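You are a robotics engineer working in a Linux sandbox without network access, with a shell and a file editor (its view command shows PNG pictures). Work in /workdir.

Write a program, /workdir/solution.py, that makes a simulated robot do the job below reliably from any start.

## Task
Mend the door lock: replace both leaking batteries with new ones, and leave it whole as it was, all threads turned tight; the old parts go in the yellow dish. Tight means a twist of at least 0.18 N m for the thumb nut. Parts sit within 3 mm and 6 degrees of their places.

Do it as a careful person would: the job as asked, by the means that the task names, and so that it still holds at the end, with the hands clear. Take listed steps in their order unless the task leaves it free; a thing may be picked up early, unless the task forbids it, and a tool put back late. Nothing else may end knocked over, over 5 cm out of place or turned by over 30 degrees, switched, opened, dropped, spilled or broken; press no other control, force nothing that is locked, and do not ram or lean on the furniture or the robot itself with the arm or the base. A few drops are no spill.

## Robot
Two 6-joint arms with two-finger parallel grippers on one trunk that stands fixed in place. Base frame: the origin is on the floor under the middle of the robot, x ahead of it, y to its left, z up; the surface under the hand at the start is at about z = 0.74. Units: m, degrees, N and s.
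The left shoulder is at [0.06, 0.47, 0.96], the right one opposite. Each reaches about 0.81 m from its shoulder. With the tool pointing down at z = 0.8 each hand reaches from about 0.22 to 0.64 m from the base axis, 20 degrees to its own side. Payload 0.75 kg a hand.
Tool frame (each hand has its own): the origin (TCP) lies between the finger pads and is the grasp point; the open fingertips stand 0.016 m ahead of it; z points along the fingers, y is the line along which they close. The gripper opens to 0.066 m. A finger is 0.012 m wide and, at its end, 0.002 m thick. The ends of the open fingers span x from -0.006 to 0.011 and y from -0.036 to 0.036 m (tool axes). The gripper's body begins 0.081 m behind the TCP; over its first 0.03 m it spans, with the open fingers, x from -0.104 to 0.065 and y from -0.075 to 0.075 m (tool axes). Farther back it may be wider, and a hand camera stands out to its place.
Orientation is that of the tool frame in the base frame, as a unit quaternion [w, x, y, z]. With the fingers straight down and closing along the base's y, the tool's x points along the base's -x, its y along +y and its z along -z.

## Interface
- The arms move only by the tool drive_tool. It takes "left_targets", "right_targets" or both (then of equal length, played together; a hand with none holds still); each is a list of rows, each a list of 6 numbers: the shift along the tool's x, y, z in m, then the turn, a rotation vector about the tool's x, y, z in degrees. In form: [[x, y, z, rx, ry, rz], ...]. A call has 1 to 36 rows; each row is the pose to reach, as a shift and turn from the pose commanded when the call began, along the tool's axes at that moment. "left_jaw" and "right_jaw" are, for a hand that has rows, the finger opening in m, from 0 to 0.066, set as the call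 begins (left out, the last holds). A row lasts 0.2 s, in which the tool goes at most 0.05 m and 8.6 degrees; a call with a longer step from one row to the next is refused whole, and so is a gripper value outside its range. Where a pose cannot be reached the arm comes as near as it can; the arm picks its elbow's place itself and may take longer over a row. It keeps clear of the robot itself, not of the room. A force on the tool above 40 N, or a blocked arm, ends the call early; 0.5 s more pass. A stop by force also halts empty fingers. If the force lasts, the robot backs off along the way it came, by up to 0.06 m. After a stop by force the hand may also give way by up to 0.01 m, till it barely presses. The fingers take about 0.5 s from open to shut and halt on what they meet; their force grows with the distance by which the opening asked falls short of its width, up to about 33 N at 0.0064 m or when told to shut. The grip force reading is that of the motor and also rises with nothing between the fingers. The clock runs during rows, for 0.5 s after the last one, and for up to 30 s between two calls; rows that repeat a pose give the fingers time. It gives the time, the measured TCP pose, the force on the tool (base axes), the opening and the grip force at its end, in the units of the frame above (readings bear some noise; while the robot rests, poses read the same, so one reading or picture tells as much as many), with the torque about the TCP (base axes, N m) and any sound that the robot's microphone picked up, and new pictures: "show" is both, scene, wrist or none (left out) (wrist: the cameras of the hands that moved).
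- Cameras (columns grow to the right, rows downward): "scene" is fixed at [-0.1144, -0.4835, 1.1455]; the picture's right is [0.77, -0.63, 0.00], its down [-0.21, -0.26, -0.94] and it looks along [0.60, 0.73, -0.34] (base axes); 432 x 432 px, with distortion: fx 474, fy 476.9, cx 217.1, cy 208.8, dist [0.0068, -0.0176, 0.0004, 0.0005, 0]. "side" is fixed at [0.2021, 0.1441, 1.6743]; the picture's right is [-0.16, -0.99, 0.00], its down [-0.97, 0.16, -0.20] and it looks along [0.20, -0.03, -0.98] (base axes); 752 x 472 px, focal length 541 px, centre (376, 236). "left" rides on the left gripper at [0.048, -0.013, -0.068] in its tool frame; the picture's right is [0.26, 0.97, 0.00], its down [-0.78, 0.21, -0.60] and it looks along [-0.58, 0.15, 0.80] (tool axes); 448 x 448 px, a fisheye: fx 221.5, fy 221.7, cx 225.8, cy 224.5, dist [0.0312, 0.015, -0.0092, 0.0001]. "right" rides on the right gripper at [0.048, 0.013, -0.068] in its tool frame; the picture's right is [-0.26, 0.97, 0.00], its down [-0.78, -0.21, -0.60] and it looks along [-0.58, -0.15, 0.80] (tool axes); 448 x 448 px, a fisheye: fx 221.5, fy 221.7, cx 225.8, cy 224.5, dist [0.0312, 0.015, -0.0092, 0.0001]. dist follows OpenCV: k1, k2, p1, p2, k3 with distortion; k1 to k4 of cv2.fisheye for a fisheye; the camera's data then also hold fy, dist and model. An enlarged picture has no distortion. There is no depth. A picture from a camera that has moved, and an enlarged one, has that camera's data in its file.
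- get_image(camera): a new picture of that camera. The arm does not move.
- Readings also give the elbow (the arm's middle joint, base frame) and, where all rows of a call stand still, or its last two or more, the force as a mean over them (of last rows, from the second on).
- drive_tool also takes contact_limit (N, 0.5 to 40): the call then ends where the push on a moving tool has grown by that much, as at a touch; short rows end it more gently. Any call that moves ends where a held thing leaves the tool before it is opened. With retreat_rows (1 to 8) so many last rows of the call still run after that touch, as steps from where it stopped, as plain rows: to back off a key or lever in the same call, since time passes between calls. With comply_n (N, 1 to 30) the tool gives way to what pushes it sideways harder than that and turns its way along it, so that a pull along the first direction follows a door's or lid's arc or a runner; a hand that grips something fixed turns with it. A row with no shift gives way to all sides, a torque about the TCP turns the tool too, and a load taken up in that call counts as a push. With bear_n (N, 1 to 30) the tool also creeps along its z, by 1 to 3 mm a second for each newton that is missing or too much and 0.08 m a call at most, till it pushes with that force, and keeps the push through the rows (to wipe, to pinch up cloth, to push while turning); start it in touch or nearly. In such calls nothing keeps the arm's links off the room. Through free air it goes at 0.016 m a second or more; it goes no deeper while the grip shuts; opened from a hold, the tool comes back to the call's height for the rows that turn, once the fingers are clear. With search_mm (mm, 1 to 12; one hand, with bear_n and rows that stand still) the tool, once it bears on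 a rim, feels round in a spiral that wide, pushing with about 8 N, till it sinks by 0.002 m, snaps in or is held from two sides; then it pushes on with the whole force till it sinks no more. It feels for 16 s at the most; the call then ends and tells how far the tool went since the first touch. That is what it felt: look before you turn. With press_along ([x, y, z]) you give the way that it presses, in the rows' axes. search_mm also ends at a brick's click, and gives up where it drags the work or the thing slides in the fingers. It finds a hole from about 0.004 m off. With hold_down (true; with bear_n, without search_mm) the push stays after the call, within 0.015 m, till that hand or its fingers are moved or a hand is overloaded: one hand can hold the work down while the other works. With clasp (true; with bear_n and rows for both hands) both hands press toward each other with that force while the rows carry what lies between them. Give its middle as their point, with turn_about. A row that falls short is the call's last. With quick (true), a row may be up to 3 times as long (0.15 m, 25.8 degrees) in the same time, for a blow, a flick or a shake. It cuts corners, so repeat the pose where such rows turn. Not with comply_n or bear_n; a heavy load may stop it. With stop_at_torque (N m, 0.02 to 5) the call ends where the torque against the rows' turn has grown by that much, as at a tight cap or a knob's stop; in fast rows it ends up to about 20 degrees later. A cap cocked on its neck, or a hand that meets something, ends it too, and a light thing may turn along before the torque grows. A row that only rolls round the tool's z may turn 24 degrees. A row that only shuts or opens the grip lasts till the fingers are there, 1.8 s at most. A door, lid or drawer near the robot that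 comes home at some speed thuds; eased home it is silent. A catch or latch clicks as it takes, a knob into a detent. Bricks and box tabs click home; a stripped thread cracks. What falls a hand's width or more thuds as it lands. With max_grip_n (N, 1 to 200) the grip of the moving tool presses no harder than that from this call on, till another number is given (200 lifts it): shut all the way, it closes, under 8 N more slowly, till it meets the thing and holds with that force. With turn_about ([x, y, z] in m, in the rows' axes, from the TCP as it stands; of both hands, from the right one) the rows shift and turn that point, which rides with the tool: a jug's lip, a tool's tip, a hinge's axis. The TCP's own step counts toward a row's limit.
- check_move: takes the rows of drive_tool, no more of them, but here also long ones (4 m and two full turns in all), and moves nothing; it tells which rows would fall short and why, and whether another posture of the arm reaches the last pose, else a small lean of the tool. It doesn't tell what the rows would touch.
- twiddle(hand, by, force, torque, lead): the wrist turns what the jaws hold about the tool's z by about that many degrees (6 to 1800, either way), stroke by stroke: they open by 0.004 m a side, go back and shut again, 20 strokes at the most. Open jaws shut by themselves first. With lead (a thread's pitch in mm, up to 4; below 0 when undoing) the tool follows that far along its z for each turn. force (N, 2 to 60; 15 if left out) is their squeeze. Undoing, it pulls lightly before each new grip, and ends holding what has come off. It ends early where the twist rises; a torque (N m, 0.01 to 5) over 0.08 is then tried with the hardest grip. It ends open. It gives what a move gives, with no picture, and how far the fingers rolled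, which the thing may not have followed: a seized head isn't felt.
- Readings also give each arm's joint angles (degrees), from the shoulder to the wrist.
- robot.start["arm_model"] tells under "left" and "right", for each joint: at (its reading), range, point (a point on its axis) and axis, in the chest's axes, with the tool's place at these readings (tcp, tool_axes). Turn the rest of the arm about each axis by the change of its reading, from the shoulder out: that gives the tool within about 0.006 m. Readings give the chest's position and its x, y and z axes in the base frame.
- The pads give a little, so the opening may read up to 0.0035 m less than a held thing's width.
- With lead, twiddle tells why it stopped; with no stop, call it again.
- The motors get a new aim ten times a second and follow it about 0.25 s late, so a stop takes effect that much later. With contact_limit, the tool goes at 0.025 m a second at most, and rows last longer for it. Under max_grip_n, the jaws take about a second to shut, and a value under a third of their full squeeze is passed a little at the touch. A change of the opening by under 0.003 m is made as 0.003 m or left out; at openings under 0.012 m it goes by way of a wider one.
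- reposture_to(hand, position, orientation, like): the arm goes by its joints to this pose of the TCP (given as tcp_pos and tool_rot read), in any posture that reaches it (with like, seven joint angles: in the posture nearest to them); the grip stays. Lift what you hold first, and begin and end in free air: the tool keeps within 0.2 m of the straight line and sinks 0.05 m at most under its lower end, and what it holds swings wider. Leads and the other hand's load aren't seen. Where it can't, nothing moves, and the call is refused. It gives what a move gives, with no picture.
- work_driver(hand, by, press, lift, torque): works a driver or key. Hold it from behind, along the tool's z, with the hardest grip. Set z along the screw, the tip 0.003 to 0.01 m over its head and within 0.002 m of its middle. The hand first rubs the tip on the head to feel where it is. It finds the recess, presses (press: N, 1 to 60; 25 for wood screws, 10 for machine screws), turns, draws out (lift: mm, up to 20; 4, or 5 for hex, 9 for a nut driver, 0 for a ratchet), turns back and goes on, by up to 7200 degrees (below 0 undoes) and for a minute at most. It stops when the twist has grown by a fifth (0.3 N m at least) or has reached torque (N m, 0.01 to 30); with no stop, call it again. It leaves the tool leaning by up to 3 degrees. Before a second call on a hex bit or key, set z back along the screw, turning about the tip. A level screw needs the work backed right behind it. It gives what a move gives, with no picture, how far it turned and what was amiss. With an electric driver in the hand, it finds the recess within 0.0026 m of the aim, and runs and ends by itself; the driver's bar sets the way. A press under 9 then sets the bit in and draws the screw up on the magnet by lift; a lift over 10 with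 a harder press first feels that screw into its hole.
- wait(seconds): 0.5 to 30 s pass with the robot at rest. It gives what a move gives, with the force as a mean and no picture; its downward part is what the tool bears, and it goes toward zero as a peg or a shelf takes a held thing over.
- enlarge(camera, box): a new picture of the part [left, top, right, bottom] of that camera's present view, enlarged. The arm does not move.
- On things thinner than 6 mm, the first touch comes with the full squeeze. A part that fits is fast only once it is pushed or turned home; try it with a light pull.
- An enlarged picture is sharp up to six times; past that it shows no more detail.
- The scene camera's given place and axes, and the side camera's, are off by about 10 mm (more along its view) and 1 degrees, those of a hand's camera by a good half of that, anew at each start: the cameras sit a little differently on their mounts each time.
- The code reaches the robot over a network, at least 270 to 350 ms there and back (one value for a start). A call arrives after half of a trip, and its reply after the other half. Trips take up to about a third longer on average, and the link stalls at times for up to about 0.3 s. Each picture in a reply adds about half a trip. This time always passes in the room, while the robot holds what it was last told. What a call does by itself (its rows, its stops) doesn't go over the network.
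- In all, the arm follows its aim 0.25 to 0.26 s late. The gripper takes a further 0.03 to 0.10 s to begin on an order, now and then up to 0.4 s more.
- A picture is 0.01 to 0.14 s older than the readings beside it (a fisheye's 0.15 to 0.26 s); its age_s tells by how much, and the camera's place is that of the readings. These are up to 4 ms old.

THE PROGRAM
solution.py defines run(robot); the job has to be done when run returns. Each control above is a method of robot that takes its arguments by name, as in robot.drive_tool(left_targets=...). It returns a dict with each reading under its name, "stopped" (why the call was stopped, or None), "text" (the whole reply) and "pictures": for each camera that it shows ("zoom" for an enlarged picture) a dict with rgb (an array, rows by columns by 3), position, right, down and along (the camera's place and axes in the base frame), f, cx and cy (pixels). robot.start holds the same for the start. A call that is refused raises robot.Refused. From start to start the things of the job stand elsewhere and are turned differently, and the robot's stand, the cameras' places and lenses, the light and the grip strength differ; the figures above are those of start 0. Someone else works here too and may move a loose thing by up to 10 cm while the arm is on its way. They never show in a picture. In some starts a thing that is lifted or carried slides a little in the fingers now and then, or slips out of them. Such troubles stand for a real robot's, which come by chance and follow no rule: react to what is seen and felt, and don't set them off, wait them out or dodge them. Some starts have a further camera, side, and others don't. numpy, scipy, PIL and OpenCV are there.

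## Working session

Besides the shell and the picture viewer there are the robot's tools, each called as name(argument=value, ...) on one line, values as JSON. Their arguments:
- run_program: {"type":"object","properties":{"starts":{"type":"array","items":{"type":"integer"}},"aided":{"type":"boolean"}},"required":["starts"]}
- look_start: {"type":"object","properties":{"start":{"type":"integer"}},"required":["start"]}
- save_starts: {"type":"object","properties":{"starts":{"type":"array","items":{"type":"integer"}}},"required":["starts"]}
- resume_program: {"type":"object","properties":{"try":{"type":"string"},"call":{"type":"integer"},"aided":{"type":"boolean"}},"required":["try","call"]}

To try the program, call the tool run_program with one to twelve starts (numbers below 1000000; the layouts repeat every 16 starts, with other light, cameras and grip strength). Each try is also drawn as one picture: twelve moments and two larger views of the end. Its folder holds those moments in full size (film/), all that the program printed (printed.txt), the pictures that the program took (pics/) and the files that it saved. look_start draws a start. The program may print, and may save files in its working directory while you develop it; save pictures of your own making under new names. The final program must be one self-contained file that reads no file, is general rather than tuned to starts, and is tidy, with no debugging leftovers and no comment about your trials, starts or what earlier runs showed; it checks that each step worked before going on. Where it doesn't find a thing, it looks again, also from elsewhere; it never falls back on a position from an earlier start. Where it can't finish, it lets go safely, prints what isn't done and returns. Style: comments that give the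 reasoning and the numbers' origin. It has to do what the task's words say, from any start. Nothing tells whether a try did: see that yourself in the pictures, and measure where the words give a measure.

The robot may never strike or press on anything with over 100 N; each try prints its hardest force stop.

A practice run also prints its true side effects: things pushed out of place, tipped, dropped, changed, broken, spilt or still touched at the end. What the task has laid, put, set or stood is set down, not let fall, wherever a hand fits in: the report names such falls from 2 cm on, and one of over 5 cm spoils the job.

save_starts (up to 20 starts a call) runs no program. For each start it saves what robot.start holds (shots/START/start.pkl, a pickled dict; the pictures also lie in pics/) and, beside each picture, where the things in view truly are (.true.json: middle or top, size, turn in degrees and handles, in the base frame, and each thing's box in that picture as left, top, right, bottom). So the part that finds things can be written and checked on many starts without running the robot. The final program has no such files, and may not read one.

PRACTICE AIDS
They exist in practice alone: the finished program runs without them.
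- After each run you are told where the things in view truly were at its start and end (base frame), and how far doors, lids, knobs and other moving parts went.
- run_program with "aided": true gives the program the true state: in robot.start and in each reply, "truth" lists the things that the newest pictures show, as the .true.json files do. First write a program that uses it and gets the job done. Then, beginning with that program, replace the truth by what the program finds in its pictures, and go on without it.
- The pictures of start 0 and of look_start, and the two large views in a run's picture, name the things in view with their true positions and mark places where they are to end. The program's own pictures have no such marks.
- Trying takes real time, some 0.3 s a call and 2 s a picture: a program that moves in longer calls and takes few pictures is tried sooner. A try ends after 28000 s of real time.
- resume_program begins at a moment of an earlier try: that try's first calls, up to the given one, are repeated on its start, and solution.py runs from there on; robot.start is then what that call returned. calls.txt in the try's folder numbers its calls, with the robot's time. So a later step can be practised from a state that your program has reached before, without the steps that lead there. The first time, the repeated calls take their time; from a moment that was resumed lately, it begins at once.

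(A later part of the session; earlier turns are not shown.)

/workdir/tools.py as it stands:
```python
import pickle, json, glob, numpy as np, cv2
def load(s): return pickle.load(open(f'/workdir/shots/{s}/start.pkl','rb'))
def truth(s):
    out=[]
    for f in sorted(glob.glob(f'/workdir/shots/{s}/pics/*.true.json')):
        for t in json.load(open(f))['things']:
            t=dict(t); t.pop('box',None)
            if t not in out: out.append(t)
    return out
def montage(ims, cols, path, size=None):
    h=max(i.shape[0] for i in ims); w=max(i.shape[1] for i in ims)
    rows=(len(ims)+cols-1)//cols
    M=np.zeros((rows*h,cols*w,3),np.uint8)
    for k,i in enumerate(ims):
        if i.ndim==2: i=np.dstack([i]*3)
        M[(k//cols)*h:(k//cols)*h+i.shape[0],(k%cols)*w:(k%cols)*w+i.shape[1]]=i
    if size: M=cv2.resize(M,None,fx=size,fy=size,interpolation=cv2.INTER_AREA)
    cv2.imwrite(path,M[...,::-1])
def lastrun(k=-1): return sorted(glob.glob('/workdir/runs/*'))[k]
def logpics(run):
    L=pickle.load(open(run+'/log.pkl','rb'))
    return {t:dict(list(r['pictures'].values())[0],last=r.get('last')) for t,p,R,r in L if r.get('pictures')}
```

```bash
cd /workdir; cat fin/c_things.py fin/d_scene.py
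```

```text
# ---------------------------------------------------------------------------------------------------------------------
# The hand and the things of the job
# ---------------------------------------------------------------------------------------------------------------------

TIP = 0.016     # the fingertips stand this far ahead of the TCP
PAD = 3.2 * MM  # the middle of a finger's pad along the tool's x; at the tip it spans from -1.75 to 8.1 mm

# The bench's top, the floors of the tray on it and of the dish in the tray, and the top of the lock's plate.
BENCH_Z, TRAY_Z, DISH_Z, PLATE_Z = 0.74, 0.746, 0.75, 0.762

# The lock's frame lies on its plate under the middle of the cover, with x along the plate away from the door lever
# and y toward the plus marks. The two studs rise from pillars, and the two cells lie along y between them.
STUD_X, BAY_X = 0.05, 0.019
PILLAR_TOP, STUD_TOP, COVER_TOP, CELL_SEAT = 0.021, 0.043, 0.034, 0.011
PLATE_CENTRE, PLATE_HALF = np.array([-0.057, 0, -0.008]), np.array([0.135, 0.034, 0.008])
CELL_RADIUS, NUT_RADIUS = 8.22 * MM, 12.6 * MM


def fingers(width):
    """Both fingers in the tool frame. For each mm back from its tip a finger grows by 0.139 mm toward -x, 0.211 mm
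    toward +x and 0.406 mm outward."""
    shape = Shape()
    for s in (-1, 1):
        front, back = np.array([8.13 * MM, s * width / 2, TIP]), np.array([-1.75 * MM, s * width / 2, TIP])
        outer = front + [0.23 * MM, s * 1.28 * MM, 0]
        shape.line(front, back, s * Y, -LIGHT, step=0.6 * MM)
        shape.line(back, back + 0.016 * np.array([-0.139, 0, -1]), X + s * Y, -LIGHT, step=1 * MM)
        shape.line(outer, outer + 0.022 * np.array([0.211, s * 0.406, -1]), -X - s * Y, -LIGHT, step=1 * MM)
        shape.wedge((front, Z), (front, -s * Y), (back, [-1, 0, 0.139]), (outer, [1, 0, 0.211]),
                    (outer, [0, s, 0.406]), (-0.08 * Z, -Z))
    return shape


def finger_points(width):
    """Points on the same wedges, to test for room. From 30 mm above the tips on, where the fingers are no plain
    wedges and the hand's tilt counts for more, they stand ever farther out."""
    d, u, v, s = np.meshgrid(np.r_[0:30:2.5, 30:71:8] * MM, np.linspace(0, 1, 5), (0, 0.5, 1), (-1, 1))
    spare = 0.25 * (d - 0.03).clip(0)
    points = np.stack([-1.75 * MM - 0.139 * d - spare + u * (10.15 * MM + 0.35 * d + 2 * spare),
                       s * (width / 2 + v * (1.3 * MM + 0.406 * d + spare)), TIP - d], -1)
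    return points[(u % 1 == 0) | (v % 1 == 0)]


# The undersides of the gripper's body and of its camera in the tool frame, and the robot's own stand.
BODY = np.vstack([block((0.0845, 0.075, 0), (-0.0195, 0, -0.081), 0.018),
                  block((0.017, 0.03, 0), (0.048, 0, -0.06), 0.018)])
STAND = Shape().box((0, 0, 0.415), (0.17, 0.8, 0.415))


def lock_shape():
    """The lock without its loose parts. The plate's edge has a 2 mm chamfer; its line runs along the middle of it."""
    shape = Shape().frame(-0.057 * X - 1.1 * MM * Z, 0.136, 0.035, 0.013, LIGHT, 0.7, step=3 * MM, slack=1 * MM)
    shape.box(PLATE_CENTRE, PLATE_HALF)
    shape.post(-0.15, 0, 0, 0.048, 0.014).box((-0.15, 0.048, 0.042), (0.011, 0.056, 0.006))  # the door lever
    for s in (-1, 1):
        plus = np.array([s * 32.5, 20.5, 0]) * MM  # the red mark beside a bay
        for along in (X, -X, Y, -Y):
            for across in (np.cross(along, Z), np.cross(Z, along)):
                shape.line(plus + (1.6 * along + across) * MM, plus + (4.5 * along + across) * MM, -across, RED)
        shape.post(s * STUD_X, 0, 0, PILLAR_TOP, 5.9 * MM, -LIGHT)
        shape.post(s * STUD_X, 0, PILLAR_TOP, STUD_TOP - 1.5 * MM, 2.5 * MM, ANY)
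        shape.ring((s * STUD_X, 0, STUD_TOP), 1.45 * MM)  # the stud's tapered tip
        shape.box((s * BAY_X, 0, 1.2 * MM), (6.4 * MM, 0.017, 1.2 * MM), -LIGHT)  # the bay's bed
        for end in (-1, 1):
            shape.box((s * BAY_X, end * 0.0192, 0.009), (0.006, 0.002, 0.009))  # its contacts
            for side in (-1, 1):
                clip = s * BAY_X + side * 10.4 * MM, end * 0.012, 6.5 * MM
                shape.box(clip, (1.3 * MM, 2.8 * MM, 6.5 * MM), -LIGHT)
    return shape


def cell_shape(sleeve):
    """A cell along x, with the red band of its plus end toward +x. A stained sleeve (ANY) may be as warm in colour
    as the band, so there the outline runs the whole length and the band's border is an edge of its own."""
    stained, band, end = not sleeve.any(), 7.4 * MM, 14.6 * MM
    upright = Shape().post(0, 0, -16.2 * MM, end if stained else band, CELL_RADIUS, sleeve, 2)
    upright.post(0, 0, band, end, CELL_RADIUS, RED, 2)
    if stained:
        upright.ring(band * Z, CELL_RADIUS, RED, 2).rows[-1][:, INWARD] = Z
    return Shape().add(upright, pose(rot([0, 90, 0])))


def nut_shape():
    """The top's rim, with slack for its flutes, and the hole."""
    shape = Shape().post(0, 0, -7 * MM, 6.3 * MM, NUT_RADIUS)
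    return shape.ring(6.4 * MM * Z, NUT_RADIUS, WARM, 1.5, 0.35 * MM).ring(6.6 * MM * Z, 3 * MM, -WARM, 1, 0.25 * MM)


def cover_shape():
    """Black on a dark tray shows its outline poorly, so the two holes weigh more."""
    shape = Shape().frame(0.017 * Z, 0.066, 0.029, 1.5 * MM).box((0, 0, 0), (0.066, 0.029, 0.017))
    for s in (1, -1):
        shape.ring((s * STUD_X, 0, 0.017), 3.5 * MM, -LIGHT, 3.5)
    return shape


def strap_shape():
    shape = Shape().box((0, 0, 0), (0.058, 0.008, 4.5 * MM), ORANGE)
    for s in (1, -1):
        shape.ring((s * STUD_X, 0, 4.5 * MM), 3.6 * MM, -LIGHT, 0.5)
    return shape


def rest_shape():
    """The white rest that fresh cells may lie on: a foot, and a block round its cradles."""
    shape = Shape().box(-4.5 * MM * Z, (0.04, 0.024, 3 * MM), LIGHT)
    return shape.box(3 * MM * Z, (0.033, 0.015, 4.5 * MM))


def leaflet_shape():
    """The leaflet leans back from its foot along x at the far side of the tray; all behind it is kept out of."""
    return Shape().wedge((0 * Z, [0, -1, 0.73]), (0.215 * X, X), (-0.215 * X, -X), (0.2 * Y, Y), (0 * Z, -Z))


# half: the half sizes, the last one being the origin's height when the thing lies on a floor
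# yaws: the range of headings that look different from above
# face, patches: the height over the origin, and the rectangles, of the colours that it is found by
# bite: how far below its middle the fingertips go in a grip
# crisp: the part of its edges that stands out at best
Kind = namedtuple("Kind", "name shape half yaws face patches bite crisp", defaults=(None,) * 5 + (1.0,))
Patch = namedtuple("Patch", "colour x y half_x half_y")

LOCK = Kind("lock", lock_shape(), (0.07, 0.034, PLATE_Z - TRAY_Z), (0, 180), 0.048,
            [Patch("yellow", x, 0, 0.011, 0.011) for x in (-STUD_X, STUD_X)])
NUT = Kind("thumb nut", nut_shape(), (NUT_RADIUS, NUT_RADIUS, 0.007), (0, 1), 0.003,
           [Patch("yellow", 0, 0, 0.012, 0.012)], 5 * MM)
COVER = Kind("cover", cover_shape(), (0.066, 0.029, 0.017), (0, 180), 0.005,
             [Patch("dark", 0, 0, 0.068, 0.031)], 2 * MM, 0.75)
STRAP = Kind("strap", strap_shape(), (0.058, 0.008, 4.5 * MM), (0, 180), 0.002,
             [Patch("orange", 0, 0, 0.058, 0.008)], 3.3 * MM)
FRESH = Kind("fresh cell", cell_shape(BLUE), (0.017, CELL_RADIUS, CELL_RADIUS), (0, 360), 0,
             [Patch("blue", -0.004, 0, 0.012, 0.008), Patch("red", 0.011, 0, 0.003, 0.007)], 6 * MM)
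LEAKING = Kind("leaking cell", cell_shape(ANY), FRESH.half, (0, 360), 0,
               [Patch("brown", -0.004, 0, 0.012, 0.008), Patch("red", 0.011, 0, 0.003, 0.007)], 6 * MM)
REST = Kind("cell rest", rest_shape(), (0.04, 0.024, 7.5 * MM), (0, 180), -0.002, [Patch("white", 0, 0, 0.04, 0.024)])
LEAFLET = Kind("leaflet", leaflet_shape(), (0.21, 0, 0), (-120, -60), 0, [Patch("white", 0, 0.01, 0.21, 0.01)])
CELLS = FRESH, LEAKING


def basin_kind(name, half, wall, tone, colour, face):
    return Kind(name, Shape().basin(half, wall, tone), half, (0, 180), face, [Patch(colour, 0, 0, *half[:2])])


DISH = basin_kind("yellow dish", (0.06, 0.045, 0.0125), 3 * MM, WARM, "yellow", 0.005)
TRAY = basin_kind("tray", (0.29, 0.15, 0.007), 6 * MM, GREY, "not green", 0.007)
TUB = basin_kind("green tub", (0.06, 0.04, 0.01), 3 * MM, -LIGHT, "deep green", 0.005)


def hull(kind):
    """Points on the outside of a loose part."""
    turns = range(0, 360, 30)
    if kind in CELLS:
        return np.vstack([block((0.016, 0, 0), CELL_RADIUS * Z, 0.012) @ rot([a, 0, 0]).T for a in turns])
    if kind is NUT:
        return np.vstack([block((0, 0, kind.half[2]), NUT_RADIUS * X) @ rot([0, 0, a]).T for a in turns])
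    return block(kind.half, step=0.012)


# ---------------------------------------------------------------------------------------------------------------------
# Finding things by their colours
# ---------------------------------------------------------------------------------------------------------------------

BENCH_LOW, BENCH_HIGH = np.array([0.17, -0.46]), np.array([0.72, 0.60])  # all of the bench that the arms reach


def colour_mask(rgb, seen, colour):
    """Hues go by ratios of the channels, so the light's strength drops out, with limits wide enough for a colour
    cast. White and dark go by the brightness of the pale green bench in the same picture."""
    r, g, b = np.moveaxis(rgb + 5.0, -1, 0)
    light = r + g + b
    green = (g * g > 1.16 * r * b) & (r < 1.15 * g)
    bench = np.median(light[green & seen]) if (green & seen).any() else light.max()
    grey = ~green & (b > 0.7 * r) & (b < 1.3 * r)
    return {"blue": (b > 1.6 * r) & (b > 1.2 * g),
            "red": (r > 1.65 * g) & (b > 0.65 * g),
            "orange": (r > 1.55 * g) & (b < 0.65 * g),
            "yellow": (r > 1.1 * g) & (r < 1.6 * g) & (b < 0.55 * g),
            "brown": (r > 1.1 * g) & (r < 1.65 * g) & (b > 0.42 * g) & (b < 0.85 * g),
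            "deep green": (g > 1.25 * r) & (g > 1.25 * b),
            "not green": ~green,
            "white": grey & (light > bench),
            "dark": grey & (light < 0.47 * bench)}[colour]


def colour_search(shots, kind, floor, least):
    """The places where a thing of this kind may lie on a floor of this height, the likeliest first.

    The pictures are laid onto the level of its coloured face, where its patches have their true sizes. A patch scores
    the part of it that has its colour, less the part of a border round it that has it too."""
    size = min(min(p.half_x, p.half_y) for p in kind.patches)
    step, border = np.clip(size / 8, 2 * MM, 4 * MM), np.clip(size / 4, 5 * MM, 0.02)
    xs, ys = (np.arange(a, b, step) for a, b in zip(BENCH_LOW, BENCH_HIGH))
    points = np.stack(np.broadcast_arrays(xs[:, None], ys, floor + kind.half[2] + kind.face), -1)
    looks = [shot.colours(points) for shot in shots]
    times = sum(seen for _, seen in looks)
    maps = {p.colour: np.dstack([sum(colour_mask(rgb, seen, p.colour) & seen for rgb, seen in looks) / times.clip(1),
                                 times.clip(0, 1)]).astype(np.float32) for p in kind.patches}
    lead = kind.patches[0]
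    anchors = points[cv2.blur(maps[lead.colour][..., 0], (5, 5)) > 0.3]  # where the first patch's middle may be
    anchors = anchors[np.random.default_rng(0).permutation(len(anchors))[:3000]]
    if not len(anchors):
        return []

    def share(turn, colour, x, y, half_x, half_y, least_seen):
        u, v = np.meshgrid(*(np.linspace(-0.9, 0.9, int(np.clip(h / step, 3, 10))) * h for h in (half_x, half_y)))
        grid = apply(turn, np.c_[u.ravel() + x - lead.x, v.ravel() + y - lead.y, 0 * u.ravel()])
        cells = ((anchors[:, None, :2] + grid[:, :2] - BENCH_LOW) / step)[..., ::-1].astype(np.float32)
        hit, seen = cv2.remap(maps[colour], cells, None, cv2.INTER_LINEAR).mean(1).T
        return hit / np.maximum(seen, least_seen)

    def score(turn):
        fits = []
        for colour, x, y, a, b in kind.patches:
            sides = [(x, y - b - border, a, border / 2), (x, y + b + border, a, border / 2),
                     (x - a - border, y, border / 2, b), (x + a + border, y, border / 2, b)]
            # The leaflet's patch is the strip along its foot, which has a border only in front.
            spill = np.array([share(turn, colour, *side, 0.3) for side in sides[:1 if kind is LEAFLET else 4]])
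            fits.append(share(turn, colour, x, y, a, b, 0.7) - (spill.max(0) + spill.mean(0)) / 2)
        return (np.min(fits, axis=0) + np.mean(fits, axis=0)) / 2

    # From one heading to the next, the thing's ends move by less than the border.
    turns = [spin(yaw) for yaw in np.arange(*kind.yaws, np.degrees(border / max(kind.half)) * 0.8)]
    scores = np.array([score(turn) for turn in turns])
    best, way, places = scores.max(0), scores.argmax(0), []
    while best.max() > least:
        i = best.argmax()
        places.append(shift(*anchors[i]) @ turns[way[i]] @ shift(-lead.x, -lead.y, -kind.face))
        # The next place lies at least 0.8 widths away, which a twin that touches this one still does.
        best[norm(anchors - anchors[i], axis=1) < 1.6 * (kind.half[1] or kind.half[0])] = 0
    return places


# ---------------------------------------------------------------------------------------------------------------------
# What is known of the scene
# ---------------------------------------------------------------------------------------------------------------------

def spread(xy, z, tilt, yaw):
    """The standard deviations of a place, given in mm and degrees."""
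    return np.array([xy * MM, xy * MM, z * MM, tilt, tilt, yaw])


class Thing:
    """A thing, and its place (None while unknown) in the frame of its holder: an Arm, another Thing, or the base."""

    def __init__(self, kind):
        self.kind, self.place, self.holder = kind, None, None

    @property
    def known(self):
        return self.place is not None and (not isinstance(self.holder, Thing) or self.holder.known)

    @property
    def world(self):
        if isinstance(self.holder, Arm):
            return self.holder.tool @ self.place
        return self.place if self.holder is None else self.holder.world @ self.place

    @property
    def centre(self):
        return self.world[:3, 3]

    def covers(self, point):
        return self.known and (np.abs(apply(inv(self.world), point)[:2]) < self.kind.half[:2]).all()

    def extent(self, margin):
        return apply(self.world, block(np.array(self.kind.half) + margin))


class Shot:
    """A hand camera's picture with the readings that it was taken at, so that it gains from later calibration."""

    def __init__(self, arm, view):
        self.arm, self.view, self.q, self.width = arm, view, arm.q, arm.width

    @property
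    def camera(self):
        return self.arm.tool_at(self.q) @ self.arm.mount

    def colours(self, points):
        """The colours at points of the base frame, and which of them are well seen: not behind the fingers, and from
        over 37 degrees above the level, as at a flatter slant tall things smear over their neighbours."""
        mount, camera = self.arm.mount, self.camera
        P = apply(inv(camera), points)
        hidden = fingers(self.width).hides(apply(mount, P).reshape(-1, 3), mount[:3, 3], 2 * MM).reshape(P.shape[:-1])
        steep = unit(camera[:3, 3] - points)[..., 2] > 0.6
        return self.view.sample(self.view.project(P)), self.view.shows(P) & steep & ~hidden


class Scene:
    """One Kalman filter over each arm's joint offsets and camera mount (12 numbers) and each thing's place (6).

    The fixed cameras are left out: they are a centimetre off, and not always both there."""

    def __init__(self, robot):
        self.robot = robot
        self.arms = Arm(robot, "left"), Arm(robot, "right")
        self.slots, self.P, self.last_look = {}, np.zeros((0, 0)), {}
        self.missing = []  # things that have to be looked for before the work goes on
        for arm in self.arms:
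            # The hands lie 2 to 6 degrees but only millimetres off, which puts most of it in the wrist. A hand's
            # camera sits a good half of 10 mm and of 1 degree off.
            self.reset(arm, np.r_[1.0, 1.0, 1.0, 2.5, 2.5, 2.5, spread(6, 6, 0.5, 0.5)])

    @property
    def things(self):
        return [key for key in self.slots if isinstance(key, Thing) and key.known]

    def reset(self, key, doubt):
        """Forget all about an arm or a thing but its value, which has this doubt."""
        if key not in self.slots:
            self.slots[key] = len(self.P) + np.arange(len(doubt))
            self.P = block_diag(self.P, np.eye(len(doubt)))
        self.P[self.slots[key]] = self.P[:, self.slots[key]] = 0
        self.loosen(key, doubt)

    def loosen(self, key, doubt):
        """Add doubt; that of a thing is given along its holder's axes."""
        i, root = self.slots[key][:len(doubt)], np.diag(doubt)
        if isinstance(key, Thing):
            root = np.kron(np.eye(2), key.place[:3, :3].T) @ root
        self.P[np.ix_(i, i)] += root @ root.T

    def put(self, thing, place, doubt, holder=None):
        thing.place, thing.holder = place, holder
        self.reset(thing, doubt)

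    @staticmethod
    def relative(arm, thing, x):
        """The thing's place in the camera's frame, after changes x of joint offsets, mount and place."""
        base = np.eye(4) if thing.holder is arm else inv(arm.tool_at(arm.q + x[:6])) @ thing.world @ inv(thing.place)
        return inv(nudge(arm.mount, x[6:12])) @ base @ nudge(thing.place, x[12:])

    def shapes(self, arm, thing):
        """The thing's shape with the parts on it, and in the camera's frame all else that may hide it. Of the parts,
        only the nuts lend their edges, as only they are centred by their studs."""
        own, others = Shape().add(thing.kind.shape), Shape()
        if thing.kind.name != "fingers":
            others.add(fingers(arm.width), inv(arm.mount), False)
        for other in self.things:
            if other.holder is thing:
                own.add(other.kind.shape, other.place, other.kind is NUT and other not in self.missing)
            elif other is not thing:
                others.add(other.kind.shape, inv(arm.camera) @ other.world, False)
        return own, others

    def match(self, shot, thing):
        """Fit the thing within what the filter expects. Gives the fit, its surprise, the surprise's expected
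        covariance, and the gain that turns a surprise into changes of the state."""
        arm = shot.arm
        guess = self.relative(arm, thing, np.zeros(18))
        H = np.array([gap(guess, self.relative(arm, thing, 1e-5 * e)) / 1e-5 for e in np.eye(18)]).T
        i = np.r_[self.slots[arm], self.slots[thing]]
        # What no state explains: the readings' rounding, which does not enter for a thing in the hand.
        scatter = spread(0.03, 0.03, 0.03, 0.03) if thing.holder is arm else spread(0.15, 0.3, 0.15, 0.07)
        S = H @ self.P[np.ix_(i, i)] @ H.T + np.diag(scatter ** 2)
        found = search(shot.view, *self.shapes(arm, thing), guess, S)
        found = found._replace(share=found.share / thing.kind.crisp)
        return found, gap(guess, found.place), S, self.P[:, i] @ H.T @ inv(S)

    def measure(self, shot, thing, least=0.5):
        """Take in a fit of the thing, if it has this share and lies within eight deviations. Tells whether it did."""
        found, surprise, S, gain = self.match(shot, thing)
        if found.share < least or surprise @ np.linalg.solve(S, surprise) > 60:
            return False
        # The fit has already weighed the picture against S, so its surprise is taken over whole.
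        x = gain @ surprise
        self.P -= gain @ (S - inv(inv(S) + found.information)) @ gain.T
        self.P = (self.P + self.P.T) / 2
        for key, i in self.slots.items():
            if isinstance(key, Arm):
                key.offsets, key.mount = key.offsets + x[i[:6]], nudge(key.mount, x[i[6:]])
            elif key.place is not None:
                key.place = nudge(key.place, x[i])
        return True

    def track(self, shot, thing, doubts, least=0.5):
        """Measure a thing that may have moved, with the smallest of these doubts that finds it."""
        known = self.P.copy()
        for doubt in doubts:
            self.loosen(thing, doubt)
            if self.measure(shot, thing, least):
                return True
        self.P = known
        return False

    def probe(self, shot, thing, doubt):
        """The fit and its surprise under more doubt, without taking them in: the way to check a step."""
        known = self.P.copy()
        self.loosen(thing, doubt)
        found, surprise, *_ = self.match(shot, thing)
        self.P = known
        return found, surprise

    def identify(self, shot, thing, places, doubt, holder=None, least=0.5):
        """Put the thing at the one of these places where it fits best; if it fits at none, it is unknown."""
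        def share(place):
            self.put(thing, place, doubt, holder)
            return self.match(shot, thing)[0].share

        self.put(thing, max(places, key=share) if len(places) > 1 else places[0], doubt, holder)
        if not self.measure(shot, thing, least):
            thing.place = None
        return thing.place is not None

    def picture(self, arm, points=None):
        """A picture from the arm's camera, enlarged round these points if any are given."""
        # The arm's errors change with its posture, so they grow doubtful with the way since the last look.
        moved = norm(arm.q[:3] - self.last_look.get(arm, arm.q)[:3])
        self.loosen(arm, np.array([1, 1, 1, 3, 3, 3]) * (0.005 + 0.002 * moved))
        self.last_look[arm] = arm.q
        if points is None:
            return Shot(arm, View(self.robot.get_image(camera=arm.side)["pictures"][arm.side]))
        lens = View(self.robot.start["pictures"][arm.side])
        pixels = lens.project(apply(inv(arm.camera), points))
        # A box of under 80 px would be enlarged past the sharp six times, and one of over 270 px gains too little.
        half = np.clip(np.ptp(pixels, axis=0).max() / 2, 40, 135)
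        middle = np.clip((pixels.min(0) + pixels.max(0)) / 2, half, lens.size - 1 - half)
        box = [int(v) for v in np.r_[middle - half, middle + half]]
        return Shot(arm, View(self.robot.enlarge(camera=arm.side, box=box)["pictures"]["zoom"]))

    def find_mount(self, arm):
        """Place the camera against the fingertips; two known openings give it the scale."""
        for opening in (0.05, 0.02):
            arm.jaws(opening)
            tips = Thing(Kind("fingers", fingers(arm.width)))
            shot = self.picture(arm, apply(arm.tool, block((0.017, opening / 2 + 0.02, 0), (PAD, 0, TIP))))
            seen = self.identify(shot, tips, [np.eye(4)], spread(0.05, 0.05, 0.05, 0.05), arm, 0.7)
            tips.place = None
            if not seen:
                return False
        return True
```

```bash
cd /workdir; cat fin/b_vision.py; cat fin/hooks2.py; cat mm.py
```

```text
# ---------------------------------------------------------------------------------------------------------------------
# Pictures and wire models
# ---------------------------------------------------------------------------------------------------------------------

# Tones: weights of red, green and blue whose sum rises on going across an edge into the thing. With ANY, a step of
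# brightness either way counts.
ANY = np.zeros(3)
LIGHT = np.array([0.58, 0.58, 0.58])
WARM = np.array([0.7, 0.3, -1.0])
RED = np.array([1.0, -1.3, 0.3])
BLUE = np.array([-0.8, -0.2, 1.0])
ORANGE = np.array([1.0, -0.2, -0.8])
GREY = np.array([0.3, -2.4, 1.6])  # against the green bench


class View:
    """A picture and its lens. Points are given in the camera's frame."""

    def __init__(self, picture):
        self.image = picture["rgb"].astype(np.float32)
        self.soft = cv2.GaussianBlur(self.image, (0, 0), 1.5)
        self.size = np.array(self.image.shape[1::-1])
        # Most of a picture is plain, so the median slope is that of its grain (a deviation is 1.5 medians).
        slopes = cv2.Sobel(cv2.blur(self.image @ LIGHT, (3, 3)), -1, 1, 0) / 8
        self.grain = max(0.15, 1.5 * np.median(np.abs(slopes)))
        self.focal = np.array([picture["f"], picture.get("fy", picture["f"])])
        self.centre = np.array([picture["cx"], picture["cy"]])
        self.fisheye = picture["dist"] if picture.get("model") == "fisheye" else None

    def project(self, P):
        if self.fisheye is None:
            return P[..., :2] / np.maximum(P[..., 2:], 1e-4) * self.focal + self.centre
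        r = np.maximum(np.hypot(P[..., 0], P[..., 1]), 1e-9)
        t = np.arctan2(r, P[..., 2])
        bent = t * np.polyval([*self.fisheye[::-1], 1], t * t)
        return P[..., :2] * (bent / r)[..., None] * self.focal + self.centre

    def shows(self, P):
        """Which points lie 4 px inside the picture and within the 61 degrees of the axis that the fisheye fills."""
        pixels = self.project(P)
        return ((pixels > 4) & (pixels < self.size - 5)).all(-1) & (P[..., 2] > 0.01) & (unit(P)[..., 2] > 0.48)

    def sample(self, pixels, soft=False):
        flat = pixels.reshape(len(pixels), -1, 2).astype(np.float32)
        colours = cv2.remap(self.soft if soft else self.image, flat, None, cv2.INTER_LINEAR,
                            borderMode=cv2.BORDER_REPLICATE)
        return colours.reshape(*pixels.shape[:-1], -1)


# An edge is kept as rows, one for each of its points, with these columns. Slack is how far the edge that shows may
# lie from the point, as on a chamfer, where the light decides which of its two borders stands out.
POINT, TANGENT, INWARD, TONE, WEIGHT, SLACK = slice(0, 3), slice(3, 6), slice(6, 9), slice(9, 12), 12, 13


def edge_rows(points, tangents, inward, tone, weight, slack):
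    ones = np.ones((len(points), 1))
    return np.c_[points, unit(tangents) * ones, unit(inward) * ones, tone * ones, weight * ones, slack * ones]


def line_rows(a, b, inward, tone, weight, step=2 * MM, slack=0.0):
    """Points along a line, short of its ends, where other edges meet it."""
    n = int(np.clip(round(norm(b - a) / step), 2, 60))
    t = (np.arange(n)[:, None] + 0.75) / (n + 0.5)
    return edge_rows(a + t * (b - a), b - a, inward, tone, weight, slack)


def ring_rows(centre, radius, tone, weight, slack=0.0):
    """Points round a level ring, some 2 mm apart."""
    t = np.linspace(0, 2 * np.pi, max(14, int(radius / (0.3 * MM))), endpoint=False)
    out = np.c_[np.cos(t), np.sin(t), 0 * t]
    return edge_rows(centre + radius * out, np.cross(Z, out), -out, tone, weight, slack)


def carry(T, rows):
    R = T[:3, :3]
    return np.c_[apply(T, rows[:, POINT]), rows[:, TANGENT] @ R.T, rows[:, INWARD] @ R.T, rows[:, TONE.start:]]


class Solid(namedtuple("Solid", "place planes half round tone weight", defaults=(None, False, None, 1.0))):
    """A convex body, bounded by planes (normal, distance). A box or a post with a tone also shows its outline."""

    def heights(self, points):
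        return apply(inv(self.place), points) @ self.planes[:, :3].T - self.planes[:, 3]

    def hides(self, points, eye, grow):
        """Whether the line from a point to the eye is inside all planes before it leaves one."""
        a, b = self.heights(points) - grow, self.heights(eye) - grow
        t = a / np.where(a == b, 1e-12, a - b)
        return np.where(a >= b, t, 0).max(1).clip(min=0) < np.where(a < b, t, 1).min(1).clip(max=1)

    def outline(self, eye):
        """The edges between a face that looks toward the eye and one that looks away."""
        eye, half, rows = apply(inv(self.place), eye), self.half, []

        def faces(point, normal):
            return ((eye - point) * normal).sum(-1) > 0

        if self.round:
            for end in (-Z, Z):
                rim = ring_rows(half[2] * end, half[0], self.tone, self.weight)
                rim = rim[faces(rim[:, POINT], -rim[:, INWARD]) != faces(rim[:, POINT], end)]
                rim[:, INWARD] = unit(rim[:, INWARD] - end)
                rows.append(rim)
            if norm(eye[:2]) > half[0]:
                for side in (-1, 1):
                    out = rot([0, 0, heading(eye) + side * np.degrees(np.arccos(half[0] / norm(eye[:2])))]) @ X
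                    rows.append(line_rows(half * (out - Z), half * (out + Z), -out, self.tone, self.weight))
        else:
            for along, u, v in ((X, Y, Z), (Y, Z, X), (Z, X, Y)):
                for a, b in ((u, v), (u, -v), (-u, v), (-u, -v)):
                    if faces(half * a, a) != faces(half * b, b):
                        ends = half * (a + b - along), half * (a + b + along)
                        rows.append(line_rows(*ends, -a - b, self.tone, self.weight))
        return carry(self.place, np.vstack(rows))


class Shape:
    """A wire model: edges to look for, and solids that hide edges and stand in the hand's way."""

    def __init__(self):
        self.rows, self.solids, self.outlined = [np.zeros((0, 14))], [], []

    def line(self, a, b, inward, tone=ANY, weight=1.0, **options):
        self.rows.append(line_rows(a, b, inward, tone, weight, **options))
        return self

    def ring(self, centre, radius, tone=ANY, weight=1.0, slack=0.0):
        self.rows.append(ring_rows(np.array(centre), radius, tone, weight, slack))
        return self

    def frame(self, centre, half_x, half_y, corner, tone=ANY, weight=1.0, **options):
        """A level rectangle without its rounded corners."""
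        for along, across, a, b in ((X, Y, half_x, half_y), (Y, X, half_y, half_x)):
            for s in (-1, 1):
                middle, reach = centre + s * b * across, (a - corner) * along
                self.line(middle - reach, middle + reach, -s * across, tone, weight, **options)
        return self

    def solid(self, solid):
        self.solids.append(solid)
        if solid.tone is not None:
            self.outlined.append(solid)
        return self

    def box(self, centre, half, tone=None):
        planes = np.c_[np.r_[np.eye(3), -np.eye(3)], np.tile(half, 2)]
        return self.solid(Solid(shift(*centre), planes, np.array(half), False, tone))

    def basin(self, half, wall, tone):
        """The outline of a box, but only its four walls are solid."""
        self.outlined += Shape().box((0, 0, 0), half, tone).solids
        for side in (X, -X, Y, -Y):
            self.box(side * (np.array(half) - wall / 2), np.where(side, wall / 2, half))
        return self

    def post(self, x, y, foot, top, radius, tone=None, weight=1.0):
        """An upright cylinder; as a solid it is a prism of 24 sides that just stays inside its outline."""
        t, half = np.arange(24) * np.pi / 12, np.array([radius, radius, (top - foot) / 2])
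        planes = np.r_[np.c_[np.cos(t), np.sin(t), 0 * t, np.full(24, 0.995 * radius)], [[*Z, half[2]], [*-Z, half[2]]]]
        return self.solid(Solid(shift(x, y, (foot + top) / 2), planes, half, True, tone, weight))

    def wedge(self, *faces):
        """A solid between faces, each given by a point and its outward normal."""
        planes = np.array([[*unit(normal), unit(normal) @ point] for point, normal in faces])
        return self.solid(Solid(np.eye(4), planes))

    def add(self, other, place=np.eye(4), edges=True):
        self.solids += [solid._replace(place=place @ solid.place) for solid in other.solids]
        if edges:
            self.rows += [carry(place, rows) for rows in other.rows]
            self.outlined += [solid._replace(place=place @ solid.place) for solid in other.outlined]
        return self

    def hides(self, points, eye, grow):
        hidden = np.zeros(len(points), bool)
        for solid in self.solids:
            hidden |= solid.hides(points, eye, grow)
        return hidden

    def edges(self, eye):
        """The edge points that the eye sees. The solids shrink a little, so as not to hide their own edges."""
        rows = np.vstack(self.rows + [solid.outline(eye) for solid in self.outlined])
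        return rows[~self.hides(rows[:, POINT], eye, -0.2 * MM)]


class Obstacles:
    """A shape's solids, stacked so that many points are tested at once."""

    def __init__(self, shape):
        planes = [(solid.planes * [1, 1, 1, -1]) @ inv(solid.place) for solid in shape.solids]
        self.planes, self.firsts = np.vstack(planes), np.cumsum([0] + [len(p) for p in planes[:-1]])

    def clearance(self, points):
        """How far each point stands out from the nearest solid; near a corner it errs on the safe side."""
        heights = self.planes[:, :3] @ points.T + self.planes[:, 3:]
        return np.maximum.reduceat(heights, self.firsts).min(0)


class Sketch:
    """A shape at place T as the picture should show it, without what the blind shape hides: its edge points in
    pixels, their inward normals, and how they move with a nudge of the place."""

    def __init__(self, view, shape, T, blind):
        rows = shape.edges(inv(T)[:3, 3])
        P = apply(T, rows[:, POINT])
        rows = rows[view.shows(P) & ~blind.hides(P, np.zeros(3), 0.7 * MM)]
        self.pixels, self.tones, self.weights = view.project(apply(T, rows[:, POINT])), rows[:, TONE], rows[:, WEIGHT]

        def towards(way):
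            return (view.project(apply(T, rows[:, POINT] + 1e-5 * way)) - self.pixels) / 1e-5

        normals, inward = unit(towards(rows[:, TANGENT]))[:, ::-1] * [1, -1], towards(rows[:, INWARD])
        self.normals = normals * np.where((inward * normals).sum(1) < 0, -1, 1)[:, None]
        self.slack = rows[:, SLACK] * norm(inward, axis=1)
        G = np.stack([towards(axis) for axis in np.eye(3)], 2)
        self.motion = np.concatenate([G, np.radians(np.cross(rows[:, None, POINT], G))], 2)


def toned(slopes, tones):
    return np.where(tones.any(-1), (slopes * tones).sum(-1), np.abs(slopes @ LIGHT))


def edge_candidates(view, sketch, reach):
    """For each point of the sketch, the six strongest edges within reach px along its normal: their offsets, and
    their merits from 0 to 1. An edge counts from three times the grain on; beyond that its strength matters little,
    since a shadow may well be stronger than the true edge."""
    s = np.arange(-reach - 2, reach + 2.01, 0.5)
    across, along = sketch.normals[:, None, None], sketch.normals[:, None, None, ::-1] * [1, -1]
    grid = sketch.pixels[:, None, None] + s[:, None, None] * across + np.arange(-2, 3)[:, None] * along
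    strips = view.sample(grid).mean(2)
    g = toned(2 * gaussian_filter1d(strips, 1.5, axis=1, order=1, mode="nearest"), sketch.tones[:, None])
    left, mid, right = g[:, :-2], g[:, 1:-1], g[:, 2:]
    peaks = np.where((mid >= left) & (mid > right) & (mid > 0), mid, 0)
    best = np.argsort(-peaks, axis=1)[:, :6]
    strength, slant, bend = (np.take_along_axis(a, best, 1) for a in (peaks, left - right, left - 2 * mid + right))
    offset = s[1:-1][best] + 0.25 * slant / np.minimum(bend, -1e-6)  # the top of a parabola through three samples
    clear = strength ** 2 / (strength ** 2 + (3 * view.grain) ** 2)
    return np.clip(offset, -reach - 2, reach + 2), clear ** 2 * (strength / np.maximum(strength[:, :1], 1e-6)) ** 0.35


# A fit's information is the inverse covariance that the picture alone gives to a nudge of the place, and its share
# is the part of the count edge points in view that found an edge. A thing in plain view reaches a share of 0.7 to 1,
# and a model on chance edges stays under 0.5, unless it has so few points that it fits anywhere.
Fit = namedtuple("Fit", "place information share count")
FEWEST = 16


def fit(view, shape, blind, guess, covariance, start):
    """Draw the shape from start onto the nearest edges, held by the guess as firmly as its covariance says.

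    Each point believes in its candidates by merit and nearness, or in none (0.15), and the nearness narrows step by
    step. A seventh unknown takes up the half pixel by which blur moves all bright-to-dark edges alike."""
    prior, T = block_diag(inv(covariance), 1 / 0.5 ** 2), start
    for reach in (6, 4, 2):
        sketch = Sketch(view, shape, T, blind)
        if len(sketch.pixels) < FEWEST:
            return Fit(guess, np.zeros((6, 6)), 0.0, 0)
        offsets, merit = edge_candidates(view, sketch, reach + int(sketch.slack.max()))
        J = np.c_[np.einsum("nij,ni->nj", sketch.motion, sketch.normals), sketch.tones.any(1)]
        x, away = np.zeros(7), np.r_[gap(guess, T), 0]
        for sigma in np.geomspace(reach / 2, max(0.5, reach / 5), 6):
            miss, variance = offsets - (J @ x)[:, None], sigma ** 2 + sketch.slack ** 2
            belief = merit * np.exp(-0.5 * miss ** 2 / variance[:, None])
            belief *= (sketch.weights / (belief.sum(1) + 0.15) / (variance + 1))[:, None]
            H = J.T @ (J * belief.sum(1)[:, None])
            x += np.linalg.solve(H + prior, J.T @ (belief * miss).sum(1) - prior @ (away + x))
        T = nudge(T, x[:6])
    found = (merit * (np.abs(offsets - (J @ x)[:, None]) < 1.2 + sketch.slack[:, None])).max(1)
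    information = H[:6, :6] - np.outer(H[:6, 6], H[6, :6]) / (H[6, 6] + prior[6, 6])
    return Fit(T, information, float(np.average(found, weights=sketch.weights)), len(found))


def search(view, shape, blind, guess, covariance):
    """The best fit anywhere within the guess's covariance.

    A fit reaches only 6 px, so places are drawn at random and rated on the softened picture, twice more round the
    best 40. The guess and the three best places that lie over 5 px apart are then fitted."""
    sketch = Sketch(view, shape, guess, blind)
    if len(sketch.pixels) < FEWEST:
        return Fit(guess, np.zeros((6, 6)), 0.0, 0)
    some = slice(None, None, len(sketch.pixels) // 160 + 1)
    random, root = np.random.default_rng(0), np.linalg.cholesky(covariance)
    x = 1.2 * random.normal(size=(2500, 6)) @ root.T
    for narrower in (0.3, 0.12, 0):
        moves = np.einsum("nij,kj->kni", sketch.motion[some], x)
        inside, outside = (view.sample(sketch.pixels[some] + moves + s * sketch.normals[some], True) for s in (3, -3))
        g = np.maximum(toned(inside - outside, sketch.tones[some]), 0)
        order = np.argsort(-(g / (g + 15)) @ sketch.weights[some])  # steps over 15 grey levels count much alike
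        x, moves = x[order], moves[order]
        if narrower:
            x = np.vstack([x[:40], np.repeat(x[:40], 20, 0) + narrower * random.normal(size=(800, 6)) @ root.T])
    starts = [guess]
    while len(x) and len(starts) < 4:
        starts.append(nudge(guess, x[0]))
        other = np.sqrt(((moves - moves[0]) ** 2).sum(2).mean(1)) > 5
        x, moves = x[other], moves[other]

    def worth(found):
        """Five deviations from the guess have to earn a tenth more share."""
        away = gap(guess, found.place)
        return found.share - 0.004 * away @ np.linalg.solve(covariance, away)

    return max((fit(view, shape, blind, guess, covariance, T) for T in starts), key=worth)




# ---- development hooks ----
import pickle, os, sys, time, copyreg
np.set_printoptions(precision=2, suppress=True, linewidth=200)
OUT = open('log.txt', 'w'); FITS=open('fits.pkl','wb')
def log(*a): print(*a, file=OUT, flush=True)
_print=print
def print(*a, **k):
    _print(*a, **k)
    if not k: _print('PRINT', *a, file=OUT, flush=True)
class Spy:
    def __init__(s, robot, n=0):
        s.robot = robot; s.start = robot.start; s.Refused = robot.Refused; s.n = n; s.truth = robot.start.get('truth')
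    def __getattr__(s, name):
        def call(**kw):
            s.n += 1
            r = getattr(s.robot, name)(**kw)
            if r.get('truth'): s.truth = r['truth']
            extra = [l for l in r['text'].split('\n') if l and not l.startswith(('left', 'right', 'chest', 'time_s','stops so far','stopped in')) and name != 'enlarge']
            if name in('enlarge','get_image'): extra=[l for l in r['text'].split('\n') if 'heard' in l]; pickle.dump(list(r['pictures'].values())[0],open('raw_%04d.pkl'%s.n,'wb'))
            if extra or r.get('stopped'): log('   #%d %s:' % (s.n, name), r.get('stopped'), extra)
            return r
        return call
class _P(pickle.Pickler):
    def persistent_id(s,o):
        if isinstance(o,Spy): return ('spy',)
        if isinstance(o,type) and globals().get(o.__name__) is o and o.__module__==__name__: return ('name',o.__name__)
        if type(o).__name__=='Kind':
            if o.name=='fingers': return ('name','NUT')
            for k in ('LOCK','NUT','COVER','STRAP','FRESH','LEAKING','DISH','TRAY','REST','TUB','LEAFLET'):
                if globals()[k] is o: return ('name',k)
    def reducer_override(s,o):
        if type(o).__module__==__name__ and hasattr(o,'__dict__') and not isinstance(o,type): return (copyreg._reconstructor,(type(o),object,None),o.__dict__)
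        return NotImplemented
def checkpoint(name, spy, obj):
    with open('ck_%s.pkl' % name, 'wb') as f: _P(f).dump((spy.n, spy.start, obj))
    log('CHECKPOINT', name, 'call', spy.n)
def restore(path, spy):
    class U(pickle.Unpickler):
        def persistent_load(s,p): return spy if p[0]=='spy' else globals()[p[1]]
    spy.n, spy.start, obj = U(open(path,'rb')).load()
    return obj
def report(scene, arm, view, thing, guess, found, S):
    n=scene.robot.n; g=gap(guess,found.place)
    if not found.count: return
    log('   see #%d %s %-10s share %.2f n %d chi %.0f moved %s %s' % (n, arm.side[0], thing.kind.name, found.share, found.count, g@np.linalg.solve(S,g), np.round(g[:3]*1000,1), np.round(g[3:],1)))
    pickle.dump(dict(n=n,kind=thing.kind.name,held=thing.holder is arm,guess=guess,found=found.place,share=found.share,S=S,width=arm.width,mount=arm.mount,camera=arm.camera,
        parts=[(o.kind.name,o.place) for o in scene.things if o.holder is thing],others=[(o.kind.name,o.world) for o in scene.things if o.holder is not thing and o is not thing]),FITS); FITS.flush()
    im=np.clip((view.image/255.)**.75*255,0,255).astype('u1'); shape,b=scene.shapes(arm,thing)
    for u in Sketch(view,shape,found.place,b).pixels: cv2.circle(im,tuple(np.round(u).astype(int)),0,(0,255,0),-1)
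    cv2.putText(im,'%.2f'%found.share,(4,30),0,.5,(255,255,255),1)
    cv2.imwrite('see_%04d_%s.jpg'%(n,thing.kind.name.replace(' ','_')),im[...,::-1],[1,92])
def state(arm, tag, T=None):
    log('%10s' % tag, arm.side[0], '#%d t %.0f' % (arm.robot.n, arm.reply['time_s']), 'p', (arm.tool[:3, 3] * 1000).round(1), '' if T is None else 'err %s rot %s' % (((arm.tool[:3, 3] - T[:3, 3]) * 1000).round(1), rotvec(arm.tool @ inv(T)).round(1)), 'w %.1f' % (arm.width * 1000), 'F', arm.reply[arm.side+'_contact_force'], 'q6 %.0f' % arm.q[5])
def listing(job):
    for t in job.things: log('   thing', t.kind.name, t.centre * 1000, '%.0f' % heading(t.world[:2, 0]), 'tilt %.1f' % angle(t.world[:3, 2], Z))
    for a in job.arms: log('   offsets', a.offsets, 'mount', a.mount[:3,3]*1000)
def after(cls, name):
    def deco(f):
        old=getattr(cls,name)
        def new(*a,**k):
            r=old(*a,**k); f(r,*a,**k); return r
        new.__name__=name
        setattr(cls,name,new)
    return deco
@after(Scene,'match')
def _(r,s,shot,thing): report(s,shot.arm,shot.view,thing,r[0].place@inv(nudge(np.eye(4),r[1])),r[0],r[2])
@after(Scene,'probe')
def _(r,s,shot,thing,doubt): log('      probe',thing.kind.name,'seated' if thing.holder is s.lock else '','%.2f'%r[0].share,(r[1][:3]*1000).round(1),r[1][3:].round(1),'obj %.0f'%(r[1]@r[0].information@r[1]))
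LEARN=open('learn.pkl','wb')
_learn=Arm.learn
def learn(a,miss,way):
    b=a.burden(a.q); pickle.dump(dict(n=a.robot.n,side=a.side,q=a.q,way=way,y=b*(a.band[:,0]+way*a.band[:,1])+miss,miss=miss,b=b,travelled=0,step=getattr(a,'laststep',None)),LEARN); LEARN.flush()
    _learn(a,miss,way)
Arm.learn=learn
_follow=Arm.follow
def follow(a,path,*x,**k):
    p=a.in_rows(a.q,path); a.laststep=np.array([p[-1]-([a.q]+p)[-2],p[-1]-a.q])
    r=_follow(a,path,*x,**k); a.laststep=None
    return r
Arm.follow=follow
@after(Arm,'trim')
def _(r,a,T,w):
    if sys._getframe(2).f_code.co_name!='settle': state(a,'trim',T)
@after(Arm,'settle')
def _(r,a,T,w): state(a,'settle',T)
@after(Arm,'lower')
def _(r,a,T): state(a,'lower %s'%r,T)
@after(Arm,'move')
def _(r,a,T,step=0,**k):
    if k.get('free') is False: state(a,'push',T)
@after(Arm,'wiggle')
def _(r,a,w): state(a,'WIGGLE')
@after(Arm,'roll')
def _(r,a,to,**k):
    if a.width<0.03: state(a,'turn %s'%r)
@after(Arm,'settled_twist')
def _(r,a): log('      settled twist %.2f'%-r)
@after(Hands,'shut_on')
def _(r,s,t,g): state(g.arm,'shut h%.1f'%(1000*s.height(t)) if t.holder is s.lock else 'shut')
@after(Hands,'lifts')
def _(r,s,a): state(a,'lifts %s'%r)
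@after(Job,'find')
def _(r,s,t): log('   FOUND',t.kind.name,t.centre*1000,t.holder and t.holder.kind.name)
_cheapest=cheapest
def cheapest(options,surcharge,limit=np.inf):
    r=_cheapest(options,surcharge,limit)
    log('   cheapest', None if r is None else '%.2f'%(next(c for c,o in options if o is r)+surcharge(r)), [o.side if isinstance(o, Arm) else np.round(o,3).tolist() for o in r or ()])
    return r
_colour_search=colour_search
def colour_search(shots,kind,floor,least):
    r=_colour_search(shots,kind,floor,least)
    if r: log('   spots',kind.name,[(p[:3,3]*1000).round().tolist()+[round(heading(p[:2,0]))] for p in r[:4]])
    return r
_persist=Job.persist
DEPTH=[0]
def persist(job,step):
    if DEPTH[0]: log('REDO'); return _persist(job,step)
    k=job.k=getattr(job,'k',-2)+1
    if k>=0: checkpoint(k,job.robot,job)
    if k==0: listing(job)
    log('STEP',k,job.steps()[k+1][0])
    DEPTH[0]=1
    try: _persist(job,step)
    finally: DEPTH[0]=0
    if k==13: listing(job); log('DONE')
Job.persist=persist
_run=run
def run(robot):
    spy=Spy(robot)
    if FROM:
        job=restore('/workdir/runs/%s/ck_%d.pkl'%FROM,spy); job.k=FROM[1]-1; job.started=getattr(job,'started',None)
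        for words,step in job.steps()[FROM[1]+1:TO+2]: job.persist(step)
        for arm in job.arms: job.leave(arm)
    else: _run(spy)
FROM=None; TO=13
import sys,cv2,glob,numpy as np
from tools import montage
import pickle
run=sys.argv[1]; ims=[]
for n in sys.argv[2:]:
    if n.startswith('r'):
        im=pickle.load(open('runs/%s/raw_%04d.pkl'%(run,int(n[1:])),'rb'))['rgb']; im=np.clip((im/255.)**.75*255,0,255).astype('u1')
    elif n.startswith('f'): im=cv2.imread(sorted(glob.glob('runs/%s/film/*'%run))[int(n[1:])])[...,::-1]
    else:
        k,*kind=n.split(':'); im=cv2.imread(sorted(glob.glob('runs/%s/see_%04d_%s*.jpg'%(run,int(k),kind[0] if kind else '')))[0])[...,::-1]
    ims.append(np.ascontiguousarray(im))
montage(ims,min(3,len(ims)),'m.png')
```

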